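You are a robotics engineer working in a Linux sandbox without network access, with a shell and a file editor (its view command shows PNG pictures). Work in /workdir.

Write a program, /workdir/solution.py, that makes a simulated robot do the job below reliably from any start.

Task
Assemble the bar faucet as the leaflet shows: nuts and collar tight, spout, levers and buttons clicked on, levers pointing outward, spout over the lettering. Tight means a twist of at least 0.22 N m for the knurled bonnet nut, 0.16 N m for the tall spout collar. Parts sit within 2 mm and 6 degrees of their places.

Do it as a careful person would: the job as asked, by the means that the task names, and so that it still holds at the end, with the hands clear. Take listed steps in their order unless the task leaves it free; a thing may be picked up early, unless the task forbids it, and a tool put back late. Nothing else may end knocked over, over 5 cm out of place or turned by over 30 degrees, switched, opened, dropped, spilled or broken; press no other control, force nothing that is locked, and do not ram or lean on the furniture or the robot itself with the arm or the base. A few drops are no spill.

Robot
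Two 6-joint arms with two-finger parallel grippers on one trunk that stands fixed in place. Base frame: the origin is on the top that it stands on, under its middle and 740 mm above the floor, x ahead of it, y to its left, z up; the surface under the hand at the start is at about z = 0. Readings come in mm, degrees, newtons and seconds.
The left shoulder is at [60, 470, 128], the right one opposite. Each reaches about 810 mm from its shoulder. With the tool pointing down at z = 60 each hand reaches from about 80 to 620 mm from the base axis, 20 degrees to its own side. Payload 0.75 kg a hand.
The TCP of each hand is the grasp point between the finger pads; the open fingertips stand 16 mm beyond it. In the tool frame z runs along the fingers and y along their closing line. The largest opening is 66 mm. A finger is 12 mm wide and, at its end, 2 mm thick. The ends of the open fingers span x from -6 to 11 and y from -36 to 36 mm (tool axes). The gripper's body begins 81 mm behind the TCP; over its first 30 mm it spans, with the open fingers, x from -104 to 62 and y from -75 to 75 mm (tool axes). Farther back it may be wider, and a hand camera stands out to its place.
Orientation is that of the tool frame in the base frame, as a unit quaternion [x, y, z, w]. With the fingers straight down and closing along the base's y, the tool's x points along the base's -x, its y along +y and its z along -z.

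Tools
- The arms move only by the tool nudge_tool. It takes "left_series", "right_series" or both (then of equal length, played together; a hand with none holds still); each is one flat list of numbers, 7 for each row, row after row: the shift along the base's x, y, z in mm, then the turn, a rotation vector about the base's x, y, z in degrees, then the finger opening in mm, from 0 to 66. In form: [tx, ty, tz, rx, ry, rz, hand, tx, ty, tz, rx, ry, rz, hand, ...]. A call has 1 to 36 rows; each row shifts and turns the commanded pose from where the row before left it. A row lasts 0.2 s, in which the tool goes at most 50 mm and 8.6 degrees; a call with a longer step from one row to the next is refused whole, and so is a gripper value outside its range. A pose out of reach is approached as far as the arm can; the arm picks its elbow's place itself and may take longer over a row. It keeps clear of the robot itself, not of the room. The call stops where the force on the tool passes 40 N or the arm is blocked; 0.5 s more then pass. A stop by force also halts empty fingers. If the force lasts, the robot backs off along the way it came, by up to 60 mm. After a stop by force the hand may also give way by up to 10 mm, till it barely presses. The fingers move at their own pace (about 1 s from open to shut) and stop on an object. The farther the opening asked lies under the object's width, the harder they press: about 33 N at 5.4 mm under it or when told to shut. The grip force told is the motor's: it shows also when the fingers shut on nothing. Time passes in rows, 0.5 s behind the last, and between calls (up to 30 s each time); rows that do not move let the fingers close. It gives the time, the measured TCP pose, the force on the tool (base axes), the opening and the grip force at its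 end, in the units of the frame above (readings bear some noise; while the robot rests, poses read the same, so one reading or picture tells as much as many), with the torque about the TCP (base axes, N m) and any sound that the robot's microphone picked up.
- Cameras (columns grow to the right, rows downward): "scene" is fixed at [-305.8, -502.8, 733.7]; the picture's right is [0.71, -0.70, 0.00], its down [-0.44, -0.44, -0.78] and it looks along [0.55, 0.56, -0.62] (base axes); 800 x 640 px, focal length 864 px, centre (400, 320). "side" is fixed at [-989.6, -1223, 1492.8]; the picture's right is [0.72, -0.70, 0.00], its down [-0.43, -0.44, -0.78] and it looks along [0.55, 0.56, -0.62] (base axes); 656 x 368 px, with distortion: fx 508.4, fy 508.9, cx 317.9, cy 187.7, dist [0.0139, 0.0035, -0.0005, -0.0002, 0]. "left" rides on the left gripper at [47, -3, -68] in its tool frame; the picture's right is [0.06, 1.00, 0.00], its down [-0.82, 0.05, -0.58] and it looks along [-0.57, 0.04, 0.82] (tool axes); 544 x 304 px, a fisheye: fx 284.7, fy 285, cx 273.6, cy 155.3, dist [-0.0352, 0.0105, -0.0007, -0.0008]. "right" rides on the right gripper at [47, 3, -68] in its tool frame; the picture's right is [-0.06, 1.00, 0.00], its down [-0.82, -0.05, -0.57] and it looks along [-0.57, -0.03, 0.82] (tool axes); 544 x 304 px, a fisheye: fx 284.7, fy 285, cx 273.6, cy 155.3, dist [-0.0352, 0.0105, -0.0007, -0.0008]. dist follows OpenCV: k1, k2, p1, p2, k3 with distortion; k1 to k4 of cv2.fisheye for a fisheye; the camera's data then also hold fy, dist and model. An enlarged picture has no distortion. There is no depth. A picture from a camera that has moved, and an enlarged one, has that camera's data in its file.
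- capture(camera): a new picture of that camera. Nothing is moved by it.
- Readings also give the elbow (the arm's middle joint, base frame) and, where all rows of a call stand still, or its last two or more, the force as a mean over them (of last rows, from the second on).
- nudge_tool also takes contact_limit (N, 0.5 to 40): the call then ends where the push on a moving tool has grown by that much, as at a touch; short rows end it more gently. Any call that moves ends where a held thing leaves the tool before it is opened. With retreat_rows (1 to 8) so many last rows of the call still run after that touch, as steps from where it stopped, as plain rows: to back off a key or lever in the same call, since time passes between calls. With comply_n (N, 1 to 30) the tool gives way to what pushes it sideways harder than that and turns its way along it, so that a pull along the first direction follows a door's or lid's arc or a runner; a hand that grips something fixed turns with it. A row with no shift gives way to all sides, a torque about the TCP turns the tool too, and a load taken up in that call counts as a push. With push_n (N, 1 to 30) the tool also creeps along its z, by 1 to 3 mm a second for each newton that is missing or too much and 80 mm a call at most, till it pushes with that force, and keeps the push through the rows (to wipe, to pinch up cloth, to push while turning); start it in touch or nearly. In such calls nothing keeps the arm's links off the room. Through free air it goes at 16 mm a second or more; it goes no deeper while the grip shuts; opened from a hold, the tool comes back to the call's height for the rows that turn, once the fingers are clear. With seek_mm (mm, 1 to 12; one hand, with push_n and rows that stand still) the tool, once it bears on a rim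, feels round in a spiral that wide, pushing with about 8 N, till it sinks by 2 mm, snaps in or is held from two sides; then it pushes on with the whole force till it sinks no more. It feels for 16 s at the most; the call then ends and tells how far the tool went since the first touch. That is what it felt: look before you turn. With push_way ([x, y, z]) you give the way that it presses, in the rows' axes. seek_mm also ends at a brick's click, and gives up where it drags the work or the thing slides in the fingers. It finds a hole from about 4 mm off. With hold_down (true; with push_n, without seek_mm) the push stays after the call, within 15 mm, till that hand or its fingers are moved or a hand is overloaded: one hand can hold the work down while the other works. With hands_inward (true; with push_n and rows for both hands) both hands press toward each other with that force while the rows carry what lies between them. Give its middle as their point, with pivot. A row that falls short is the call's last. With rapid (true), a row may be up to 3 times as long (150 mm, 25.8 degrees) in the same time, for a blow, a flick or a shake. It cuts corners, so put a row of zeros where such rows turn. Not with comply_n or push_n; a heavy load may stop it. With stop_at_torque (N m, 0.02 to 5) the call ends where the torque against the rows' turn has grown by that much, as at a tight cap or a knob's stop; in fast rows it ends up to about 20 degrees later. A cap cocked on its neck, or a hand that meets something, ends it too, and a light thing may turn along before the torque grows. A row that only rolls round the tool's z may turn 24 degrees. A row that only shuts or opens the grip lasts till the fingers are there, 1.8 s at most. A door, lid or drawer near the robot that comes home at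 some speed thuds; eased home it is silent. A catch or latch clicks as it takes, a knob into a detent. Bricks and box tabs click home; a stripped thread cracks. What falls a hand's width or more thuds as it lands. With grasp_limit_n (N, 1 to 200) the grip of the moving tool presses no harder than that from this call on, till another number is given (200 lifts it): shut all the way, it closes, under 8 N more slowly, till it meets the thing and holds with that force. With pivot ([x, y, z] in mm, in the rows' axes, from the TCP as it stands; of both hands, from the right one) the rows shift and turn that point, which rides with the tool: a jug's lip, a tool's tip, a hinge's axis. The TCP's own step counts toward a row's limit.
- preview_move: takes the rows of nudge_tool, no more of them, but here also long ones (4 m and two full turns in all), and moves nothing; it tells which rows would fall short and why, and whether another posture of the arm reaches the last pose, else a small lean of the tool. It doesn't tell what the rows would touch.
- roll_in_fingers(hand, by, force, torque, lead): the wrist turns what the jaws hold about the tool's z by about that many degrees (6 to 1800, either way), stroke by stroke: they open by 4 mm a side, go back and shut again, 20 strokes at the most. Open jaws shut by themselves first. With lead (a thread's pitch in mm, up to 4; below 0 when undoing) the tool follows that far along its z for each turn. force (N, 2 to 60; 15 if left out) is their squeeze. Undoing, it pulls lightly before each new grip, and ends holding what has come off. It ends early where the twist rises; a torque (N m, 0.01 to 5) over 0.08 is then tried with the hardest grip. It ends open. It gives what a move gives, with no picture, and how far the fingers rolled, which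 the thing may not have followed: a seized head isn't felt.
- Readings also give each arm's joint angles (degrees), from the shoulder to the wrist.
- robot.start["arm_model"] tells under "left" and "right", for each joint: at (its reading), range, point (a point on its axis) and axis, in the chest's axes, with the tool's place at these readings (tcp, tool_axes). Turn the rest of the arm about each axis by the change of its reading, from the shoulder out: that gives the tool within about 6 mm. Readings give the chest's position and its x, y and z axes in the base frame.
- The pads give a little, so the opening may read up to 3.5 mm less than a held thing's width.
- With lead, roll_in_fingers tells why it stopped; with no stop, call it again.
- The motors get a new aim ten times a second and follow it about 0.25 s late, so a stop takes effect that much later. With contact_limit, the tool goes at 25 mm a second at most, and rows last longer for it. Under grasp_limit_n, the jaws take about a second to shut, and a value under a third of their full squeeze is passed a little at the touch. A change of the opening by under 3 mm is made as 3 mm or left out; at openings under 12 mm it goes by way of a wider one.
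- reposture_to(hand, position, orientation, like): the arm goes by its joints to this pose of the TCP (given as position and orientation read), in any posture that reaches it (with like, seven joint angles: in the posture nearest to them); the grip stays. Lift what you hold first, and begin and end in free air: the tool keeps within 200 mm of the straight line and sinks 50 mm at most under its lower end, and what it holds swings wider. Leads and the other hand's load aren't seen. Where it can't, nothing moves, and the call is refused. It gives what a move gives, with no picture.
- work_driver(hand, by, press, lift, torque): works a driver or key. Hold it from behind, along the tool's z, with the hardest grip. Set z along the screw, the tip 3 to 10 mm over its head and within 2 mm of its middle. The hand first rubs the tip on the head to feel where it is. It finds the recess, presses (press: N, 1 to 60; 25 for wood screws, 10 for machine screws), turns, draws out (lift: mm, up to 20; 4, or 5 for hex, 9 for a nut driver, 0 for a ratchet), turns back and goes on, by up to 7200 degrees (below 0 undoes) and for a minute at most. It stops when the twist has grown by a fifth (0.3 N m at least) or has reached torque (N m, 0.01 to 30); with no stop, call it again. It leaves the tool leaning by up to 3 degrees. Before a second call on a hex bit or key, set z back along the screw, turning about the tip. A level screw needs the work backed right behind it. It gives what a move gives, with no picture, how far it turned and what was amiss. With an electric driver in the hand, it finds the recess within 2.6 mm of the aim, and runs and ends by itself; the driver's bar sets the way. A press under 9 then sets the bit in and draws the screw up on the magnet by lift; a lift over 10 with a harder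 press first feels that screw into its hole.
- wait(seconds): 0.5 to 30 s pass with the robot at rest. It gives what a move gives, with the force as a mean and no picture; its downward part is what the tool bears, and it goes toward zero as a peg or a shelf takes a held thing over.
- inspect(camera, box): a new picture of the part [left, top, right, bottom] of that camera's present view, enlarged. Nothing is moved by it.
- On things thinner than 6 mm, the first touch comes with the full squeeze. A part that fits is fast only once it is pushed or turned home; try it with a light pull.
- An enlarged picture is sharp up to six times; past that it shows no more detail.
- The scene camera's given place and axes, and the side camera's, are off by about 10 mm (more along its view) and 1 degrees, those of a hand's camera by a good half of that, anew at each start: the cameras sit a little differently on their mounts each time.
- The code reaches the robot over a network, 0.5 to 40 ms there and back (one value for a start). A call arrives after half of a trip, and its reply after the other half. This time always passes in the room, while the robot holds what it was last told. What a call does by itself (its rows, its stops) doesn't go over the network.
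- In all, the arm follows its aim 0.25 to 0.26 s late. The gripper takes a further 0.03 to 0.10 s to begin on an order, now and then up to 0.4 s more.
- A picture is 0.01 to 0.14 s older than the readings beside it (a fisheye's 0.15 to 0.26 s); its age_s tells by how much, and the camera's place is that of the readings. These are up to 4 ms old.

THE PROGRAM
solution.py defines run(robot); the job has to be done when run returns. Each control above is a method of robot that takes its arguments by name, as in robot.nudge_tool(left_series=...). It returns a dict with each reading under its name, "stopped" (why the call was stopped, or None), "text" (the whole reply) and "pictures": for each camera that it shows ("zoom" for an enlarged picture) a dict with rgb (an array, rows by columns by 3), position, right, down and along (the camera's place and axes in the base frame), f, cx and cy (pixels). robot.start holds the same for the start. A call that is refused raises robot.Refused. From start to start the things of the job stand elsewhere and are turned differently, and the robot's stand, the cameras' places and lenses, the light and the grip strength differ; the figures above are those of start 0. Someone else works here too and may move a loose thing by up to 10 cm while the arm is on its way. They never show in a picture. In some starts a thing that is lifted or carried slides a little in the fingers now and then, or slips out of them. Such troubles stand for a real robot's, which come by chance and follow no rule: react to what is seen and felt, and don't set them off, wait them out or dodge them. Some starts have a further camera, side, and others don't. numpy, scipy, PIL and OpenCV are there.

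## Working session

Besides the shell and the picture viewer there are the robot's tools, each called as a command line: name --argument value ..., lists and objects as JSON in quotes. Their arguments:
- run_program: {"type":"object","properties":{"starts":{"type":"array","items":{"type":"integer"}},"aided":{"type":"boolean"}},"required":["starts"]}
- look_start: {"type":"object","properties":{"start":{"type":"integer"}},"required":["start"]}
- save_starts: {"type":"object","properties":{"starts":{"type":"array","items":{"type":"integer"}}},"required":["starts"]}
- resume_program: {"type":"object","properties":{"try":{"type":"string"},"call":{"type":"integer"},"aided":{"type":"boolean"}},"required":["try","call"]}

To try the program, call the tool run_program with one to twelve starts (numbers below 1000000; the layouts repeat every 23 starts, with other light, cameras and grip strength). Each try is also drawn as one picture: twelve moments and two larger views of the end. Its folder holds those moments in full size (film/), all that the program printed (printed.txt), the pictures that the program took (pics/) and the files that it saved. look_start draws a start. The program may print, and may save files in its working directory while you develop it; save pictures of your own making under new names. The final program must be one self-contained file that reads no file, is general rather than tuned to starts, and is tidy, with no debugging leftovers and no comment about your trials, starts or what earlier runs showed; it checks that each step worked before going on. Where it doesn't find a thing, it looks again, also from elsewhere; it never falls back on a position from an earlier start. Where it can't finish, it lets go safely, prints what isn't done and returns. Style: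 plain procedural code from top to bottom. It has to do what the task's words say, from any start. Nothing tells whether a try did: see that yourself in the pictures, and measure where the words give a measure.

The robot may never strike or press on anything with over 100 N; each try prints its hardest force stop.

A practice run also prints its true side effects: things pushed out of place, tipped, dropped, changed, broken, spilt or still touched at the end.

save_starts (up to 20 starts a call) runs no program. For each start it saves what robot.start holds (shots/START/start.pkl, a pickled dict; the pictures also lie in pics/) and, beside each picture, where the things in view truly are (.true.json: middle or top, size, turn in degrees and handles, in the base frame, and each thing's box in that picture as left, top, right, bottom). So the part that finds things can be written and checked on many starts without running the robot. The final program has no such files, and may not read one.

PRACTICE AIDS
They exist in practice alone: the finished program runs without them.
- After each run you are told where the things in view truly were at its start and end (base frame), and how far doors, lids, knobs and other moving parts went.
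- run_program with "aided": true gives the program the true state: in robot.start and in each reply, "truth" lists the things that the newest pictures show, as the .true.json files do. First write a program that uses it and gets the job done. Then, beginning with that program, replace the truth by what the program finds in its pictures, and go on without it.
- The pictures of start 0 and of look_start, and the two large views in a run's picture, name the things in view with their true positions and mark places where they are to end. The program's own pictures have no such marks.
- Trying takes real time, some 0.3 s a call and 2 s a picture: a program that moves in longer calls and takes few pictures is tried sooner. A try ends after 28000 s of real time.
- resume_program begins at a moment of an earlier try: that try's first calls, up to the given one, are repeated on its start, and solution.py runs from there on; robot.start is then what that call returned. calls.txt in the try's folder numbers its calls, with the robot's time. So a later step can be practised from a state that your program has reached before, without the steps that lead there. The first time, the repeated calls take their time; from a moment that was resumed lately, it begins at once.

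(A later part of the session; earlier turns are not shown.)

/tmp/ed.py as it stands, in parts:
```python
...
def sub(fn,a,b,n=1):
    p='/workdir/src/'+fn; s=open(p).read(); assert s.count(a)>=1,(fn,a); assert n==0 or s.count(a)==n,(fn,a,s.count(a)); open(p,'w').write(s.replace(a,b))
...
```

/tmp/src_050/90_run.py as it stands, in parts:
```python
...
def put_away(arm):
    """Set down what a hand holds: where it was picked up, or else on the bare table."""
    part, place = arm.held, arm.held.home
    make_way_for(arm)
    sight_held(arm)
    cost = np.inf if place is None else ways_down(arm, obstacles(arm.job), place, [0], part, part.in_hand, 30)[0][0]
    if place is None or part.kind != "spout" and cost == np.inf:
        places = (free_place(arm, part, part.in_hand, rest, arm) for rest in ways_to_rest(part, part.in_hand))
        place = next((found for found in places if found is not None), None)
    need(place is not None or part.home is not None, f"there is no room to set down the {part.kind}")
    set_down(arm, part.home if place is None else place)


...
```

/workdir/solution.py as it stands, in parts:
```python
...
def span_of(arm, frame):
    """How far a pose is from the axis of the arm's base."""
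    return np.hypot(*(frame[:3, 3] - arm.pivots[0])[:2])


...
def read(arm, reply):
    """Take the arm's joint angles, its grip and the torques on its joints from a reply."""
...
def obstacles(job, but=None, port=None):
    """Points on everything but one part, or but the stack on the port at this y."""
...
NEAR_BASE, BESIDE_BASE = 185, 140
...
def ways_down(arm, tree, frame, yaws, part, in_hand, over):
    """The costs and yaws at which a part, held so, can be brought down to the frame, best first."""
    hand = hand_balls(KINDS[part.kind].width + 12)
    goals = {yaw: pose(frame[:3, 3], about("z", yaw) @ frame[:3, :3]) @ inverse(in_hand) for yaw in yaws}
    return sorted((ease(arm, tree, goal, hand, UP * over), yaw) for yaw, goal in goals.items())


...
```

run_program --starts '[372,349,303,371,370,375]'

```text
start 372: the program ran to its end; ended at 285 s after 219 calls; force stops 0; side effects: none; picture: runs/052_start372/film.png
truly, at the start (base frame, mm): brass tap body middle [321.0, 9.0, 36.0], turned -92.0 degrees; chrome deck cover middle [490.0, 291.0, 15.0], turned -21.0 degrees; seat seal middle [176.0, 429.0, 5.0], turned 40.0 degrees; seat seal middle [212.0, 1.0, 5.0], turned 53.0 degrees; seat seal middle [278.0, 378.0, 9.0], turned -145.0 degrees; valve cartridge middle [325.0, 305.0, 33.0], turned -90.0 degrees; valve cartridge middle [398.0, 154.0, 33.0], turned 80.0 degrees; knurled bonnet nut middle [329.0, -371.0, 16.0], turned 30.0 degrees; knurled bonnet nut middle [213.0, -68.0, 16.0], turned -81.0 degrees; tall spout collar middle [232.0, -382.0, 18.0], turned -175.0 degrees; red banded lever middle [310.0, -202.0, 24.0], turned -90.0 degrees; blue banded lever middle [452.0, 47.0, 14.0], turned -118.0 degrees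; index button middle [430.0, -165.0, 16.0], turned -90.0 degrees; index button middle [430.0, -225.0, 16.0], turned -90.0 degrees; gooseneck spout middle [375.0, -310.0, 100.0], turned -90.0 degrees; spout parts board middle [335.0, -240.0, 27.0], turned -90.0 degrees
truly, at the end (base frame, mm): brass tap body middle [321.0, 9.0, 36.0], turned -92.0 degrees; chrome deck cover middle [490.0, 291.0, 15.0], turned -21.0 degrees; seat seal middle [173.0, 431.0, 5.0], turned 37.0 degrees; seat seal middle [212.0, 1.0, 5.0], turned 53.0 degrees; seat seal middle [278.0, 378.0, 9.0], turned -145.0 degrees; valve cartridge middle [325.0, 305.0, 33.0], turned -90.0 degrees; valve cartridge middle [398.0, 154.0, 33.0], turned 80.0 degrees; knurled bonnet nut middle [329.0, -371.0, 16.0], turned 30.0 degrees; knurled bonnet nut middle [213.0, -68.0, 16.0], turned -81.0 degrees; tall spout collar middle [232.0, -382.0, 18.0], turned -175.0 degrees; red banded lever middle [310.0, -202.0, 24.0], turned -90.0 degrees; blue banded lever middle [452.0, 47.0, 14.0], turned -118.0 degrees; index button middle [430.0, -165.0, 16.0], turned -90.0 degrees; index button middle [430.0, -225.0, 16.0], turned -90.0 degrees; gooseneck spout middle [375.0, -310.0, 100.0], turned -90.0 degrees; valve parts board middle [335.0, 260.0, 5.0], turned -90.0 degrees
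  took seal span 115 slant 15
done seal
calls 219 pics 115 real 389 cpu 66

start 349: the program ran to its end; ended at 371 s after 251 calls; force stops 0; side effects: none; picture: runs/052_start349/film.png
truly, at the start (base frame, mm): brass tap body middle [321.0, 9.0, 36.0], turned -92.0 degrees; chrome deck cover middle [490.0, 291.0, 15.0], turned -21.0 degrees; seat seal middle [176.0, 429.0, 5.0], turned 40.0 degrees; seat seal middle [212.0, 1.0, 5.0], turned 53.0 degrees; seat seal middle [278.0, 378.0, 9.0], turned -145.0 degrees; valve cartridge middle [325.0, 305.0, 33.0], turned -90.0 degrees; valve cartridge middle [398.0, 154.0, 33.0], turned 80.0 degrees; knurled bonnet nut middle [329.0, -371.0, 16.0], turned 30.0 degrees; knurled bonnet nut middle [213.0, -68.0, 16.0], turned -81.0 degrees; tall spout collar middle [232.0, -382.0, 18.0], turned -175.0 degrees; red banded lever middle [310.0, -202.0, 24.0], turned -90.0 degrees; blue banded lever middle [452.0, 47.0, 14.0], turned -118.0 degrees; index button middle [430.0, -165.0, 16.0], turned -90.0 degrees; index button middle [430.0, -225.0, 16.0], turned -90.0 degrees; gooseneck spout middle [375.0, -310.0, 100.0], turned -90.0 degrees; valve parts board middle [335.0, 260.0, 5.0], turned -90.0 degrees
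truly, at the end (base frame, mm): brass tap body middle [321.0, 9.0, 36.0], turned -92.0 degrees; chrome deck cover middle [490.0, 291.0, 15.0], turned -21.0 degrees; seat seal middle [149.0, 359.0, 5.0], turned 42.0 degrees; seat seal middle [212.0, 1.0, 5.0], turned 53.0 degrees; seat seal middle [278.0, 378.0, 9.0], turned -142.0 degrees; valve cartridge middle [325.0, 305.0, 33.0], turned -90.0 degrees; valve cartridge middle [398.0, 154.0, 33.0], turned 80.0 degrees; knurled bonnet nut middle [329.0, -371.0, 16.0], turned 30.0 degrees; knurled bonnet nut middle [213.0, -68.0, 16.0], turned -81.0 degrees; tall spout collar middle [232.0, -382.0, 18.0], turned -175.0 degrees; red banded lever middle [310.0, -202.0, 24.0], turned -90.0 degrees; blue banded lever middle [452.0, 47.0, 14.0], turned -118.0 degrees; index button middle [430.0, -165.0, 16.0], turned -90.0 degrees; index button middle [430.0, -225.0, 16.0], turned -90.0 degrees; gooseneck spout middle [375.0, -310.0, 100.0], turned -90.0 degrees; valve parts board middle [335.0, 260.0, 5.0], turned -90.0 degrees
trouble seal RuntimeError('the seal is no longer there')
  took seal span 229 slant 15
trouble seal RuntimeError('the left arm cannot reach there')
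#224 : StopIteration()
  took seal span 229 slant 15
done seal
calls 251 pics 129 real 459 cpu 74

start 303: the program ran to its end; ended at 293 s after 228 calls; force stops 0; side effects: none; picture: runs/052_start303/film.png
truly, at the start (base frame, mm): brass tap body middle [321.0, 10.0, 36.0], turned -92.0 degrees; chrome deck cover middle [490.0, 291.0, 15.0], turned -21.0 degrees; seat seal middle [175.0, 429.0, 5.0], turned 40.0 degrees; seat seal middle [212.0, 1.0, 5.0], turned 53.0 degrees; seat seal middle [278.0, 378.0, 9.0], turned -145.0 degrees; valve cartridge middle [325.0, 305.0, 33.0], turned -90.0 degrees; valve cartridge middle [398.0, 154.0, 33.0], turned 80.0 degrees; knurled bonnet nut middle [329.0, -371.0, 16.0], turned 30.0 degrees; knurled bonnet nut middle [213.0, -68.0, 16.0], turned -81.0 degrees; tall spout collar middle [232.0, -382.0, 18.0], turned -175.0 degrees; red banded lever middle [310.0, -202.0, 24.0], turned -90.0 degrees; blue banded lever middle [452.0, 47.0, 14.0], turned -118.0 degrees; index button middle [430.0, -165.0, 16.0], turned -90.0 degrees; index button middle [430.0, -225.0, 16.0], turned -90.0 degrees; gooseneck spout middle [375.0, -310.0, 100.0], turned -90.0 degrees; spout parts board middle [335.0, -240.0, 27.0], turned -90.0 degrees
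truly, at the end (base frame, mm): brass tap body middle [321.0, 10.0, 36.0], turned -92.0 degrees; chrome deck cover middle [490.0, 291.0, 15.0], turned -21.0 degrees; seat seal middle [174.0, 430.0, 5.0], turned 38.0 degrees; seat seal middle [212.0, 1.0, 5.0], turned 53.0 degrees; seat seal middle [278.0, 378.0, 9.0], turned -145.0 degrees; valve cartridge middle [325.0, 305.0, 33.0], turned -90.0 degrees; valve cartridge middle [398.0, 154.0, 33.0], turned 80.0 degrees; knurled bonnet nut middle [329.0, -371.0, 16.0], turned 30.0 degrees; knurled bonnet nut middle [213.0, -68.0, 16.0], turned -81.0 degrees; tall spout collar middle [232.0, -382.0, 18.0], turned -175.0 degrees; red banded lever middle [310.0, -202.0, 24.0], turned -90.0 degrees; blue banded lever middle [452.0, 47.0, 14.0], turned -118.0 degrees; index button middle [430.0, -165.0, 16.0], turned -90.0 degrees; index button middle [430.0, -225.0, 16.0], turned -90.0 degrees; gooseneck spout middle [375.0, -310.0, 100.0], turned -90.0 degrees; valve parts board middle [335.0, 260.0, 5.0], turned -90.0 degrees
  took seal span 116 slant 15
done seal
calls 228 pics 122 real 412 cpu 75

start 371: the program ran to its end; ended at 288 s after 241 calls; force stops 0; side effects: none; picture: runs/052_start371/film.png
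truly, at the start (base frame, mm): brass tap body middle [307.0, 2.0, 36.0], turned -90.0 degrees; chrome deck cover middle [476.0, 299.0, 17.0], turned -165.0 degrees; seat seal middle [319.0, 453.0, 5.0], turned -104.0 degrees; seat seal middle [336.0, 125.0, 5.0], turned -64.0 degrees; seat seal middle [174.0, 137.0, 5.0], turned -140.0 degrees; valve cartridge middle [335.0, 301.0, 33.0], turned -88.0 degrees; valve cartridge middle [189.0, 183.0, 23.0], turned 129.0 degrees; knurled bonnet nut middle [253.0, -408.0, 16.0], turned 57.0 degrees; knurled bonnet nut middle [517.0, -249.0, 16.0], turned 47.0 degrees; tall spout collar middle [172.0, -251.0, 18.0], turned -53.0 degrees; red banded lever middle [310.0, -202.0, 24.0], turned -90.0 degrees; blue banded lever middle [166.0, -366.0, 14.0], turned -148.0 degrees; index button middle [430.0, -165.0, 16.0], turned -90.0 degrees; index button middle [430.0, -225.0, 16.0], turned -90.0 degrees; gooseneck spout middle [375.0, -310.0, 100.0], turned -90.0 degrees; valve parts board middle [347.0, 256.0, 5.0], turned -88.0 degrees
truly, at the end (base frame, mm): brass tap body middle [307.0, 2.0, 36.0], turned -90.0 degrees; chrome deck cover middle [476.0, 299.0, 17.0], turned -165.0 degrees; seat seal middle [319.0, 453.0, 5.0], turned -104.0 degrees; seat seal middle [336.0, 125.0, 5.0], turned -64.0 degrees; seat seal middle [174.0, 137.0, 5.0], turned -140.0 degrees; valve cartridge middle [335.0, 301.0, 33.0], turned -88.0 degrees; valve cartridge middle [189.0, 183.0, 23.0], turned 129.0 degrees; knurled bonnet nut middle [253.0, -408.0, 16.0], turned 57.0 degrees; knurled bonnet nut middle [517.0, -249.0, 16.0], turned 47.0 degrees; tall spout collar middle [172.0, -251.0, 18.0], turned -53.0 degrees; red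 banded lever middle [310.0, -202.0, 24.0], turned -90.0 degrees; blue banded lever middle [167.0, -366.0, 14.0], turned -148.0 degrees; index button middle [430.0, -165.0, 16.0], turned -90.0 degrees; index button middle [430.0, -225.0, 16.0], turned -90.0 degrees; gooseneck spout middle [375.0, -310.0, 100.0], turned -90.0 degrees; spout parts board middle [335.0, -240.0, 27.0], turned -90.0 degrees
  took lever span 179 slant 15
done lever
calls 241 pics 115 real 403 cpu 70

start 370: the program ran to its end; ended at 331 s after 295 calls; force stops 0; side effects: none; picture: runs/052_start370/film.png
truly, at the start (base frame, mm): brass tap body middle [275.0, -40.0, 36.0], turned -90.0 degrees; chrome deck cover middle [112.0, 312.0, 8.0], turned -114.0 degrees; seat seal middle [173.0, 56.0, 5.0], turned -58.0 degrees; seat seal middle [366.0, 9.0, 5.0], turned -154.0 degrees; seat seal middle [205.0, 381.0, 5.0], turned -103.0 degrees; valve cartridge middle [275.0, 255.0, 33.0], turned -90.0 degrees; valve cartridge middle [365.0, 79.0, 23.0], turned 113.0 degrees; knurled bonnet nut middle [409.0, -87.0, 16.0], turned -84.0 degrees; knurled bonnet nut middle [230.0, -431.0, 16.0], turned -109.0 degrees; tall spout collar middle [66.0, -298.0, 18.0], turned -33.0 degrees; red banded lever middle [260.0, -252.0, 24.0], turned -90.0 degrees; blue banded lever middle [97.0, -197.0, 14.0], turned -142.0 degrees; index button middle [380.0, -215.0, 16.0], turned -90.0 degrees; index button middle [380.0, -275.0, 16.0], turned -90.0 degrees; gooseneck spout middle [325.0, -360.0, 100.0], turned -90.0 degrees; valve parts board middle [285.0, 210.0, 5.0], turned -90.0 degrees
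truly, at the end (base frame, mm): brass tap body middle [275.0, -40.0, 36.0], turned -90.0 degrees; chrome deck cover middle [113.0, 310.0, 8.0], turned -115.0 degrees; seat seal middle [171.0, 54.0, 5.0], turned -59.0 degrees; seat seal middle [366.0, 9.0, 5.0], turned -154.0 degrees; seat seal middle [229.0, 450.0, 5.0], turned -102.0 degrees; valve cartridge middle [275.0, 255.0, 33.0], turned -90.0 degrees; valve cartridge middle [365.0, 79.0, 23.0], turned 113.0 degrees; knurled bonnet nut middle [409.0, -87.0, 16.0], turned -84.0 degrees; knurled bonnet nut middle [230.0, -431.0, 16.0], turned -109.0 degrees; tall spout collar middle [66.0, -298.0, 18.0], turned -33.0 degrees; red banded lever middle [260.0, -252.0, 24.0], turned -90.0 degrees; blue banded lever middle [97.0, -197.0, 14.0], turned -142.0 degrees; index button middle [380.0, -215.0, 16.0], turned -90.0 degrees; index button middle [380.0, -275.0, 16.0], turned -90.0 degrees; gooseneck spout middle [325.0, -360.0, 100.0], turned -90.0 degrees; valve parts board middle [285.0, 210.0, 5.0], turned -90.0 degrees
  took cover span 170 slant 25
trouble cover RuntimeError('the cover slipped out of the fingers')
trouble cover ValueError('min() iterable argument is empty')
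trouble cover ValueError('min() iterable argument is empty')
trouble seal RuntimeError('the seal is no longer there')
  took seal span 434 slant 0
done seal
calls 295 pics 138 real 445 cpu 83

start 375: the program ran to its end; ended at 276 s after 198 calls; force stops 0; side effects: none; picture: runs/052_start375/film.png
truly, at the start (base frame, mm): brass tap body middle [261.0, -42.0, 36.0], turned -92.0 degrees; chrome deck cover middle [370.0, 276.0, 18.0], turned 98.0 degrees; seat seal middle [141.0, 46.0, 5.0], turned 112.0 degrees; seat seal middle [434.0, -41.0, 5.0], turned 103.0 degrees; seat seal middle [105.0, 144.0, 5.0], turned 26.0 degrees; valve cartridge middle [299.0, 275.0, 33.0], turned -94.0 degrees; valve cartridge middle [256.0, 295.0, 33.0], turned -11.0 degrees; knurled bonnet nut middle [255.0, 131.0, 26.0], turned 147.0 degrees; knurled bonnet nut middle [417.0, -142.0, 16.0], turned 106.0 degrees; tall spout collar middle [231.0, -457.0, 18.0], turned -47.0 degrees; red banded lever middle [260.0, -252.0, 24.0], turned -90.0 degrees; blue banded lever middle [98.0, -310.0, 14.0], turned -136.0 degrees; index button middle [380.0, -215.0, 16.0], turned -90.0 degrees; index button middle [380.0, -275.0, 16.0], turned -90.0 degrees; gooseneck spout middle [325.0, -360.0, 100.0], turned -90.0 degrees; spout parts board middle [285.0, -290.0, 27.0], turned -90.0 degrees
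truly, at the end (base frame, mm): brass tap body middle [261.0, -42.0, 36.0], turned -92.0 degrees; chrome deck cover middle [370.0, 276.0, 18.0], turned 98.0 degrees; seat seal middle [141.0, 46.0, 5.0], turned 112.0 degrees; seat seal middle [434.0, -41.0, 5.0], turned 103.0 degrees; seat seal middle [105.0, 144.0, 5.0], turned 26.0 degrees; valve cartridge middle [299.0, 275.0, 33.0], turned -94.0 degrees; valve cartridge middle [256.0, 295.0, 33.0], turned -11.0 degrees; knurled bonnet nut middle [255.0, 131.0, 26.0], turned 147.0 degrees; knurled bonnet nut middle [417.0, -142.0, 16.0], turned 106.0 degrees; tall spout collar middle [108.0, -87.0, 17.0], turned -149.0 degrees; red banded lever middle [260.0, -252.0, 24.0], turned -90.0 degrees; blue banded lever middle [98.0, -310.0, 14.0], turned -136.0 degrees; index button middle [380.0, -215.0, 16.0], turned -90.0 degrees; index button middle [380.0, -275.0, 16.0], turned -90.0 degrees; gooseneck spout middle [325.0, -360.0, 100.0], turned -90.0 degrees; valve parts board middle [306.0, 229.0, 5.0], turned -94.0 degrees
  took collar span 172 slant 75
done collar
calls 198 pics 117 real 388 cpu 68
```

```bash
cd /workdir && cp dev/final_050.py solution.py; for r in 372 303 349 371 370 375; do echo "== $r"; grep -E "held:|!!|take_hold|TROUBLE|plan_for" runs/052_start$r/log.txt | sed -e 's/  */ /g; s/left hand out of reach, approached as far as the arm can//' | cut -c1-330 | head -24; done
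```

```text
== 372
#171 v109 -> plan_for plan left cost 83 slant 15 place False cpu 2.4
#171 v109 held: 31/0 31/-15 31/-30 16/-15 16/-30X 31/15X 46/-149X
#182 v112 -> plan_for plan left cost 76 slant 15 place False cpu 0.7
#182 v112 held: 30/0 30/-15 15/-15 30/-30 15/-30
#182 v112 take_hold left ( seal [169. 432.1 5.4] tilt 1 yaw 0 m2.1) grip [ 6.1 -1.6 14. ] sl15 open 38
#191 v114 -> take_hold w 17.2 tq [-0. -0.7 -1.3 0. 0.1 0. ] cpu 0.4
#198 v117 !! : row 3 (row 3: the arm would meet the robot's body; short by 5.0 mm and 0.0 degrees)
#199 v117 !! : row 1 (row 1: the arm would meet the robot's body; short by 4.0 mm and 0.0 degrees)
#201 v117 !! : row 1 (row 1: the arm would meet the robot's body; short by 3.0 mm and 0.0 degrees)
#204 v117 !! : row 1 (row 1: the arm would meet the robot's body; short by 3.0 mm and 0.0 degrees)
#205 v117 !! : row 2 (row 2: the arm would meet the robot's body; short by 3.0 mm and 0.0 degrees)
#206 v117 !! : row 1 (row 1: the arm would meet the robot's body; short by 3.0 mm and 0.0 degrees)
#208 v117 !! : row 1 (row 1: the arm would meet the robot's body; short by 4.0 mm and 0.0 degrees)
#209 v117 !! : row 1 (row 1: the arm would meet the robot's body; short by 4.0 mm and 0.0 degrees)
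#210 v117 !! : row 1 (row 1: the arm would meet the robot's body; short by 4.0 mm and 0.0 degrees)
#211 v117 !! : row 1 (row 1: the arm would meet the robot's body; short by 4.0 mm and 0.0 degrees)
#212 v117 !! : row 1 (row 1: the arm would meet the robot's body; short by 4.0 mm and 0.0 degrees)
#213 v117 !! : row 1 (row 1: the arm would meet the robot's body; short by 4.0 mm and 0.0 degrees)
#214 v117 !! : row 1 (row 1: the arm would meet the robot's body; short by 3.0 mm and 0.0 degrees)
#215 v117 !! : row 1 (row 1: the arm would meet the robot's body; short by 4.0 mm and 0.0 degrees)
#216 v117 !! : row 1 (row 1: the arm would meet the robot's body; short by 4.0 mm and 0.0 degrees)
#217 v117 !! : row 1 (row 1: the arm would meet the robot's body; short by 4.0 mm and 0.0 degrees)
== 303
#176 v114 -> plan_for plan left cost 86 slant 15 place False cpu 2.3
#176 v114 held: 30/0 30/-15 30/-30 15/-15 30/15X 15/-30 44/-150X
#190 v119 -> plan_for plan left cost 79 slant 15 place False cpu 0.8
#190 v119 held: 29/-45X 30/-0 30/-15 29/-30 14/-30X 15/-15
#190 v119 take_hold left ( seal [168.5 431.2 7.4] tilt 0 yaw 0 m2.8) grip [ 6.1 -1.6 14. ] sl15 open 38
#200 v121 -> take_hold w 17.0 tq [-0. -0.7 -0.9 0. 0.2 0. ] cpu 0.4
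#207 v124 !! : row 4 (row 4: the arm would meet the robot's body; short by 3.0 mm and 0.0 degrees)
#208 v124 !! : row 2 (row 2: the arm would meet the robot's body; short by 4.0 mm and 0.0 degrees)
#209 v124 !! : row 1 (row 1: the arm would meet the robot's body; short by 4.0 mm and 0.0 degrees)
#211 v124 !! : row 1 (row 1: the arm would meet the robot's body; short by 5.0 mm and 0.0 degrees)
#212 v124 !! : row 1 (row 1: the arm would meet the robot's body; short by 4.0 mm and 0.0 degrees)
#213 v124 !! : row 1 (row 1: the arm would meet the robot's body; short by 5.0 mm and 0.0 degrees)
#214 v124 !! : row 1 (row 1: the arm would meet the robot's body; short by 5.0 mm and 0.0 degrees)
#215 v124 !! : row 1 (row 1: the arm would meet the robot's body; short by 5.0 mm and 0.0 degrees)
#216 v124 !! : row 1 (row 1: the arm would meet the robot's body; short by 5.0 mm and 0.0 degrees)
#217 v124 !! : row 1 (row 1: the arm would meet the robot's body; short by 3.0 mm and 0.0 degrees)
#218 v124 !! : row 1 (row 1: the arm would meet the robot's body; short by 3.0 mm and 0.0 degrees)
#219 v124 !! : row 1 (row 1: the arm would meet the robot's body; short by 3.0 mm and 0.0 degrees)
#220 v124 !! : row 1 (row 1: the arm would meet the robot's body; short by 4.0 mm and 0.0 degrees)
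#221 v124 !! : row 1 (row 1: the arm would meet the robot's body; short by 4.0 mm and 0.0 degrees)
#222 v124 !! : row 1 (row 1: the arm would meet the robot's body; short by 3.0 mm and 0.0 degrees)
#223 v124 !! : row 1 (row 1: the arm would meet the robot's body; short by 3.0 mm and 0.0 degrees)
#224 v124 !! : row 1 (row 1: the arm would meet the robot's body; short by 4.0 mm and 0.0 degrees)
#225 v124 !! : row 1 (row 1: the arm would meet the robot's body; short by 4.0 mm and 0.0 degrees)
== 349
#167 v104 -> plan_for plan left cost 82 slant 15 place False cpu 2.3
#167 v104 held: 30/0 31/-15 31/-30 16/-15 16/-30X 45/-164 30/16X 45/-149X
#183 v110 -> plan_for plan left cost 83 slant 15 place False cpu 0.8
#183 v110 held: 31/-0 31/-15 31/-30 16/-15 16/-30X 31/15X 31/134X
#183 v110 take_hold left ( seal [170. 431.5 4.5] tilt 2 yaw 0 m2.9) grip [ 6.1 -1.6 14. ] sl15 open 38
#191 v113 -> plan_for plan left cost 40 slant 15 place False cpu 0.7
#191 v113 held: 
#197 v116 -> plan_for plan left cost 39 slant 15 place False cpu 0.4
#197 v116 held: 
#197 v116 take_hold left ( seal [273.4 381.4 8.3] tilt 51 yaw 1 m1.7) grip [ 0.3 -6.3 14. ] sl15 open 38
#207 v118 -> take_hold w 16.8 tq [-0.1 -1.1 -0.9 0. 0.1 0. ] cpu 0.4
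#224 v123 TROUBLE Traceback (most recent call last):
#224 v123 -> plan_for plan left cost 42 slant 15 place False cpu 0.6
#224 v123 held: 
#229 v126 -> plan_for plan left cost 36 slant 15 place False cpu 0.5
#229 v126 held: 
#229 v126 take_hold left ( seal [273.4 382.2 7.6] tilt 44 yaw 0 m2.2) grip [-0. 0.1 15.7] sl15 open 38
#238 v128 -> take_hold w 16.8 tq [ 0. -0.8 -0.7 0.1 0.1 0.1] cpu 0.3
== 371
#185 v107 -> plan_for plan right cost 37 slant 15 place False cpu 1.8
#185 v107 held: 15/-7 16/-107 16/73 1/-7X 16/53 16/33 16/-167 30/-8 1/-107 1/-167 30/172 15/173 1/-127 31/-107 1/33 1/53 1/13 1/73 1/173X 1/-147 31/-168 45/172 13/-107X
#216 v112 -> plan_for plan right cost 39 slant 15 place False cpu 1.0
#216 v112 held: 14/-9 15/-109 15/71 0/-9X 29/-9 15/51 14/-169 0/-109 15/31 29/171 0/-169 15/-149 14/171 30/-109 29/-169 0/31 0/51 0/11 0/-149 0/171X 0/71 44/171
#216 v112 take_hold right (blue lever [ 190.3 -354.1 14.5] tilt 0 yaw -149 m3.1) grip [ 0.1 0.1 12.4] sl15 open 48
#226 v114 -> take_hold w 26.7 tq [ 0.5 -0.8 -2.2 0. 0.1 -0. ] cpu 0.6
== 370
#176 v113 -> plan_for plan left cost 42 slant 25 place False cpu 1.4
#176 v113 held: 25/-114 25/66 40/-114 40/66 40/-114 25/-114 40/66 25/66
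#192 v118 -> plan_for plan left cost 41 slant 25 place False cpu 0.7
#192 v118 held: 25/-115 25/65 40/-116 15/-115 40/64 40/-116 25/-115 40/64 25/65
#192 v118 take_hold left ( cover [113.2 310. 8.8] tilt 3 yaw 156 m5.0) grip [0. 8.1 9.4] sl25 open 66
#202 v120 -> take_hold w 49.1 tq [ 0.5 -2.7 -2.7 0.1 0.2 0.1] cpu 0.4
#203 v120 !! stopped in row 6 (left hand): the held thing left the tool
#257 v126 -> plan_for plan left cost 33 slant 15 place False cpu 4.7
#257 v126 held: 14/15 15/-75 15/0 30/-30 30/-15 30/0 29/15 15/-60 30/-90 15/-15 15/120 29/30 30/-45 15/-180 15/-45 29/-165 15/-30 30/105 30/-105 15/165 30/90 15/-90 30/-75 30/-180 15/105 44/-150 45/90 14/30 44/-165 30/165 45/75 45/105 29/45 45/-180 29/-150 45/165 14/-165 14/-150 14/-135 14/-120 44/-135 14/-105 14/-90
#265 v129 -> plan_for plan left cost 16 slant 0 place False cpu 2.7
#265 v129 held: 
#273 v135 -> plan_for plan left cost 16 slant 0 place False cpu 2.0
#273 v135 held: 
#273 v135 take_hold left ( seal [174. 54.3 4.8] tilt 0 yaw 0 m2.8) grip [ 3.2 -0.9 15.3] sl0 open 38
#282 v137 -> take_hold w 16.8 tq [-0.2 -2.2 -0.5 0.1 -0. 0. ] cpu 0.2
== 375
#169 v112 -> plan_for plan right cost -1 slant 75 place [110. -90. 17.4] tilt 90 yaw 30 cpu 0.7
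#169 v112 held: 14/-138 0/-138
#176 v115 -> plan_for plan right cost -1 slant 75 place [110. -90. 17.4] tilt 90 yaw 30 cpu 0.4
#176 v115 held: 15/-138 0/-138
#176 v115 take_hold right ( collar [ 229.1 -460. 18.3] tilt 90 yaw 132 m3.1) grip [-0. 12.4 5.1] sl75 open 55
#186 v117 -> take_hold w 33.3 tq [ 0.6 -1.5 -0.6 -0. 0. -0. ] cpu 0.6
```

```bash
cd /workdir && python - <<'E'
exec(open('dev/ed.py').read())
sub('90_run.py','''    cost = np.inf if place is None else ways_down(arm, obstacles(arm.job), place, [0], part, part.in_hand, 30)[0][0]
    if place is None or part.kind != "spout" and cost == np.inf:
''','''    cost = np.inf if place is None else ways_down(arm, obstacles(arm.job), place, [0], part, part.in_hand, 30)[0][0]
    if place is None or part.kind != "spout" and (cost == np.inf or span_of(arm, place) < BESIDE_BASE):
''')
E
cat src/*.py > solution.py; python dev/lint.py solution.py; diff dev/final_050.py solution.py; cp solution.py dev/final_053.py; cp -r src /tmp/src_053; grep -n "open(\|import \|pickle" solution.py
```

```text
unused top {'run'}
attrs never read {None}
long lines []
166a167,171
> def span_of(arm, frame):
>     """How far a pose is from the axis of the arm's base."""
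>     return np.hypot(*(frame[:3, 3] - arm.pivots[0])[:2])
> 
> 
1354a1360,1361
> # Distances from the axis of an arm's base: within the first the hand may be held off, within the second it cannot come straight down.
> NEAR_BASE, BESIDE_BASE = 185, 140
1448,1450c1455,1474
< def way_in(part, goal):
<     """From where the hand comes to grip a part: from above, but to the spout from under its arch."""
<     return -60 * goal[:3, 2] if part.kind == "spout" else 38 * UP
---
> def way_in(arm, part, goal):
>     """From where the hand comes to grip a part: from above, but along the fingers to the spout and beside the arm's base."""
>     if part.kind == "spout":
>         return -60 * goal[:3, 2]
>     return 38 * (-goal[:3, 2] if span_of(arm, goal) < BESIDE_BASE else UP)
> 
> 
> def held_off(arm, part, goal):
>     """Whether the robot, which keeps its hands off its own base, would stop a hand on its way in to a grip."""
>     if span_of(arm, goal) > NEAR_BASE:
>         return False
>     near, end = (joints_for(arm, place) for place in (pose(way_in(arm, part, goal)) @ goal, goal))
>     if near is None or end is None:
>         return True
>     path = np.vstack([np.linspace(lifted(arm, arm.joints + arm.offsets, 200, 330), lifted(arm, near, 200, 330), 4),
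>                       np.linspace(near, end, 4)])
>     aims = path - arm.offsets + np.sign(end - near) * FRICTION - SAG
>     tools = [forward(arm, joints)[0] for joints in (command(arm), *aims)]
>     rows = [(*twist_between(first, second) / np.repeat([1, DEGREE], 3), arm.opening) for first, second in zip(tools, tools[1:])]
>     return "fall short" in arm.job.robot.preview_move(**{arm.side + "_series": np.ravel(rows).tolist()})["text"]
1492c1516
<             cost = ease(arm, tree, frame @ grip, hand, way_in(part, frame @ grip)) + 0.5 * abs(pitch) + 0.2 * steepness
---
>             cost = ease(arm, tree, frame @ grip, hand, way_in(arm, part, frame @ grip)) + 0.5 * abs(pitch) + 0.2 * steepness
1511c1535
<     spec, offset = KINDS[part.kind], way_in(part, part.pose @ grip.pose)
---
>     spec, offset = KINDS[part.kind], way_in(arm, part, part.pose @ grip.pose)
1533a1558,1559
>     elif span_of(arm, tool_pose(arm)) < BESIDE_BASE:
>         draw_back(arm, 42)
1633c1659,1662
<     options = sorted(((grip, arm) for arm in arms for grip in grips(arm, part, part.pose)), key=lambda option: option[0].cost)
---
>     options = [(grip, arm) for arm in arms for grip in grips(arm, part, part.pose)]
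>     for grip, arm in options:
>         grip.cost += 100 * held_off(arm, part, part.pose @ grip.pose)
>     options.sort(key=lambda option: option[0].cost)
2125c2154
<     if place is None or part.kind != "spout" and cost == np.inf:
---
>     if place is None or part.kind != "spout" and (cost == np.inf or span_of(arm, place) < BESIDE_BASE):
5:import re
6:from itertools import product
7:from types import SimpleNamespace as Record
9:import cv2
10:import numpy as np
11:from scipy.spatial import cKDTree
12:from scipy.spatial.transform import Rotation
```

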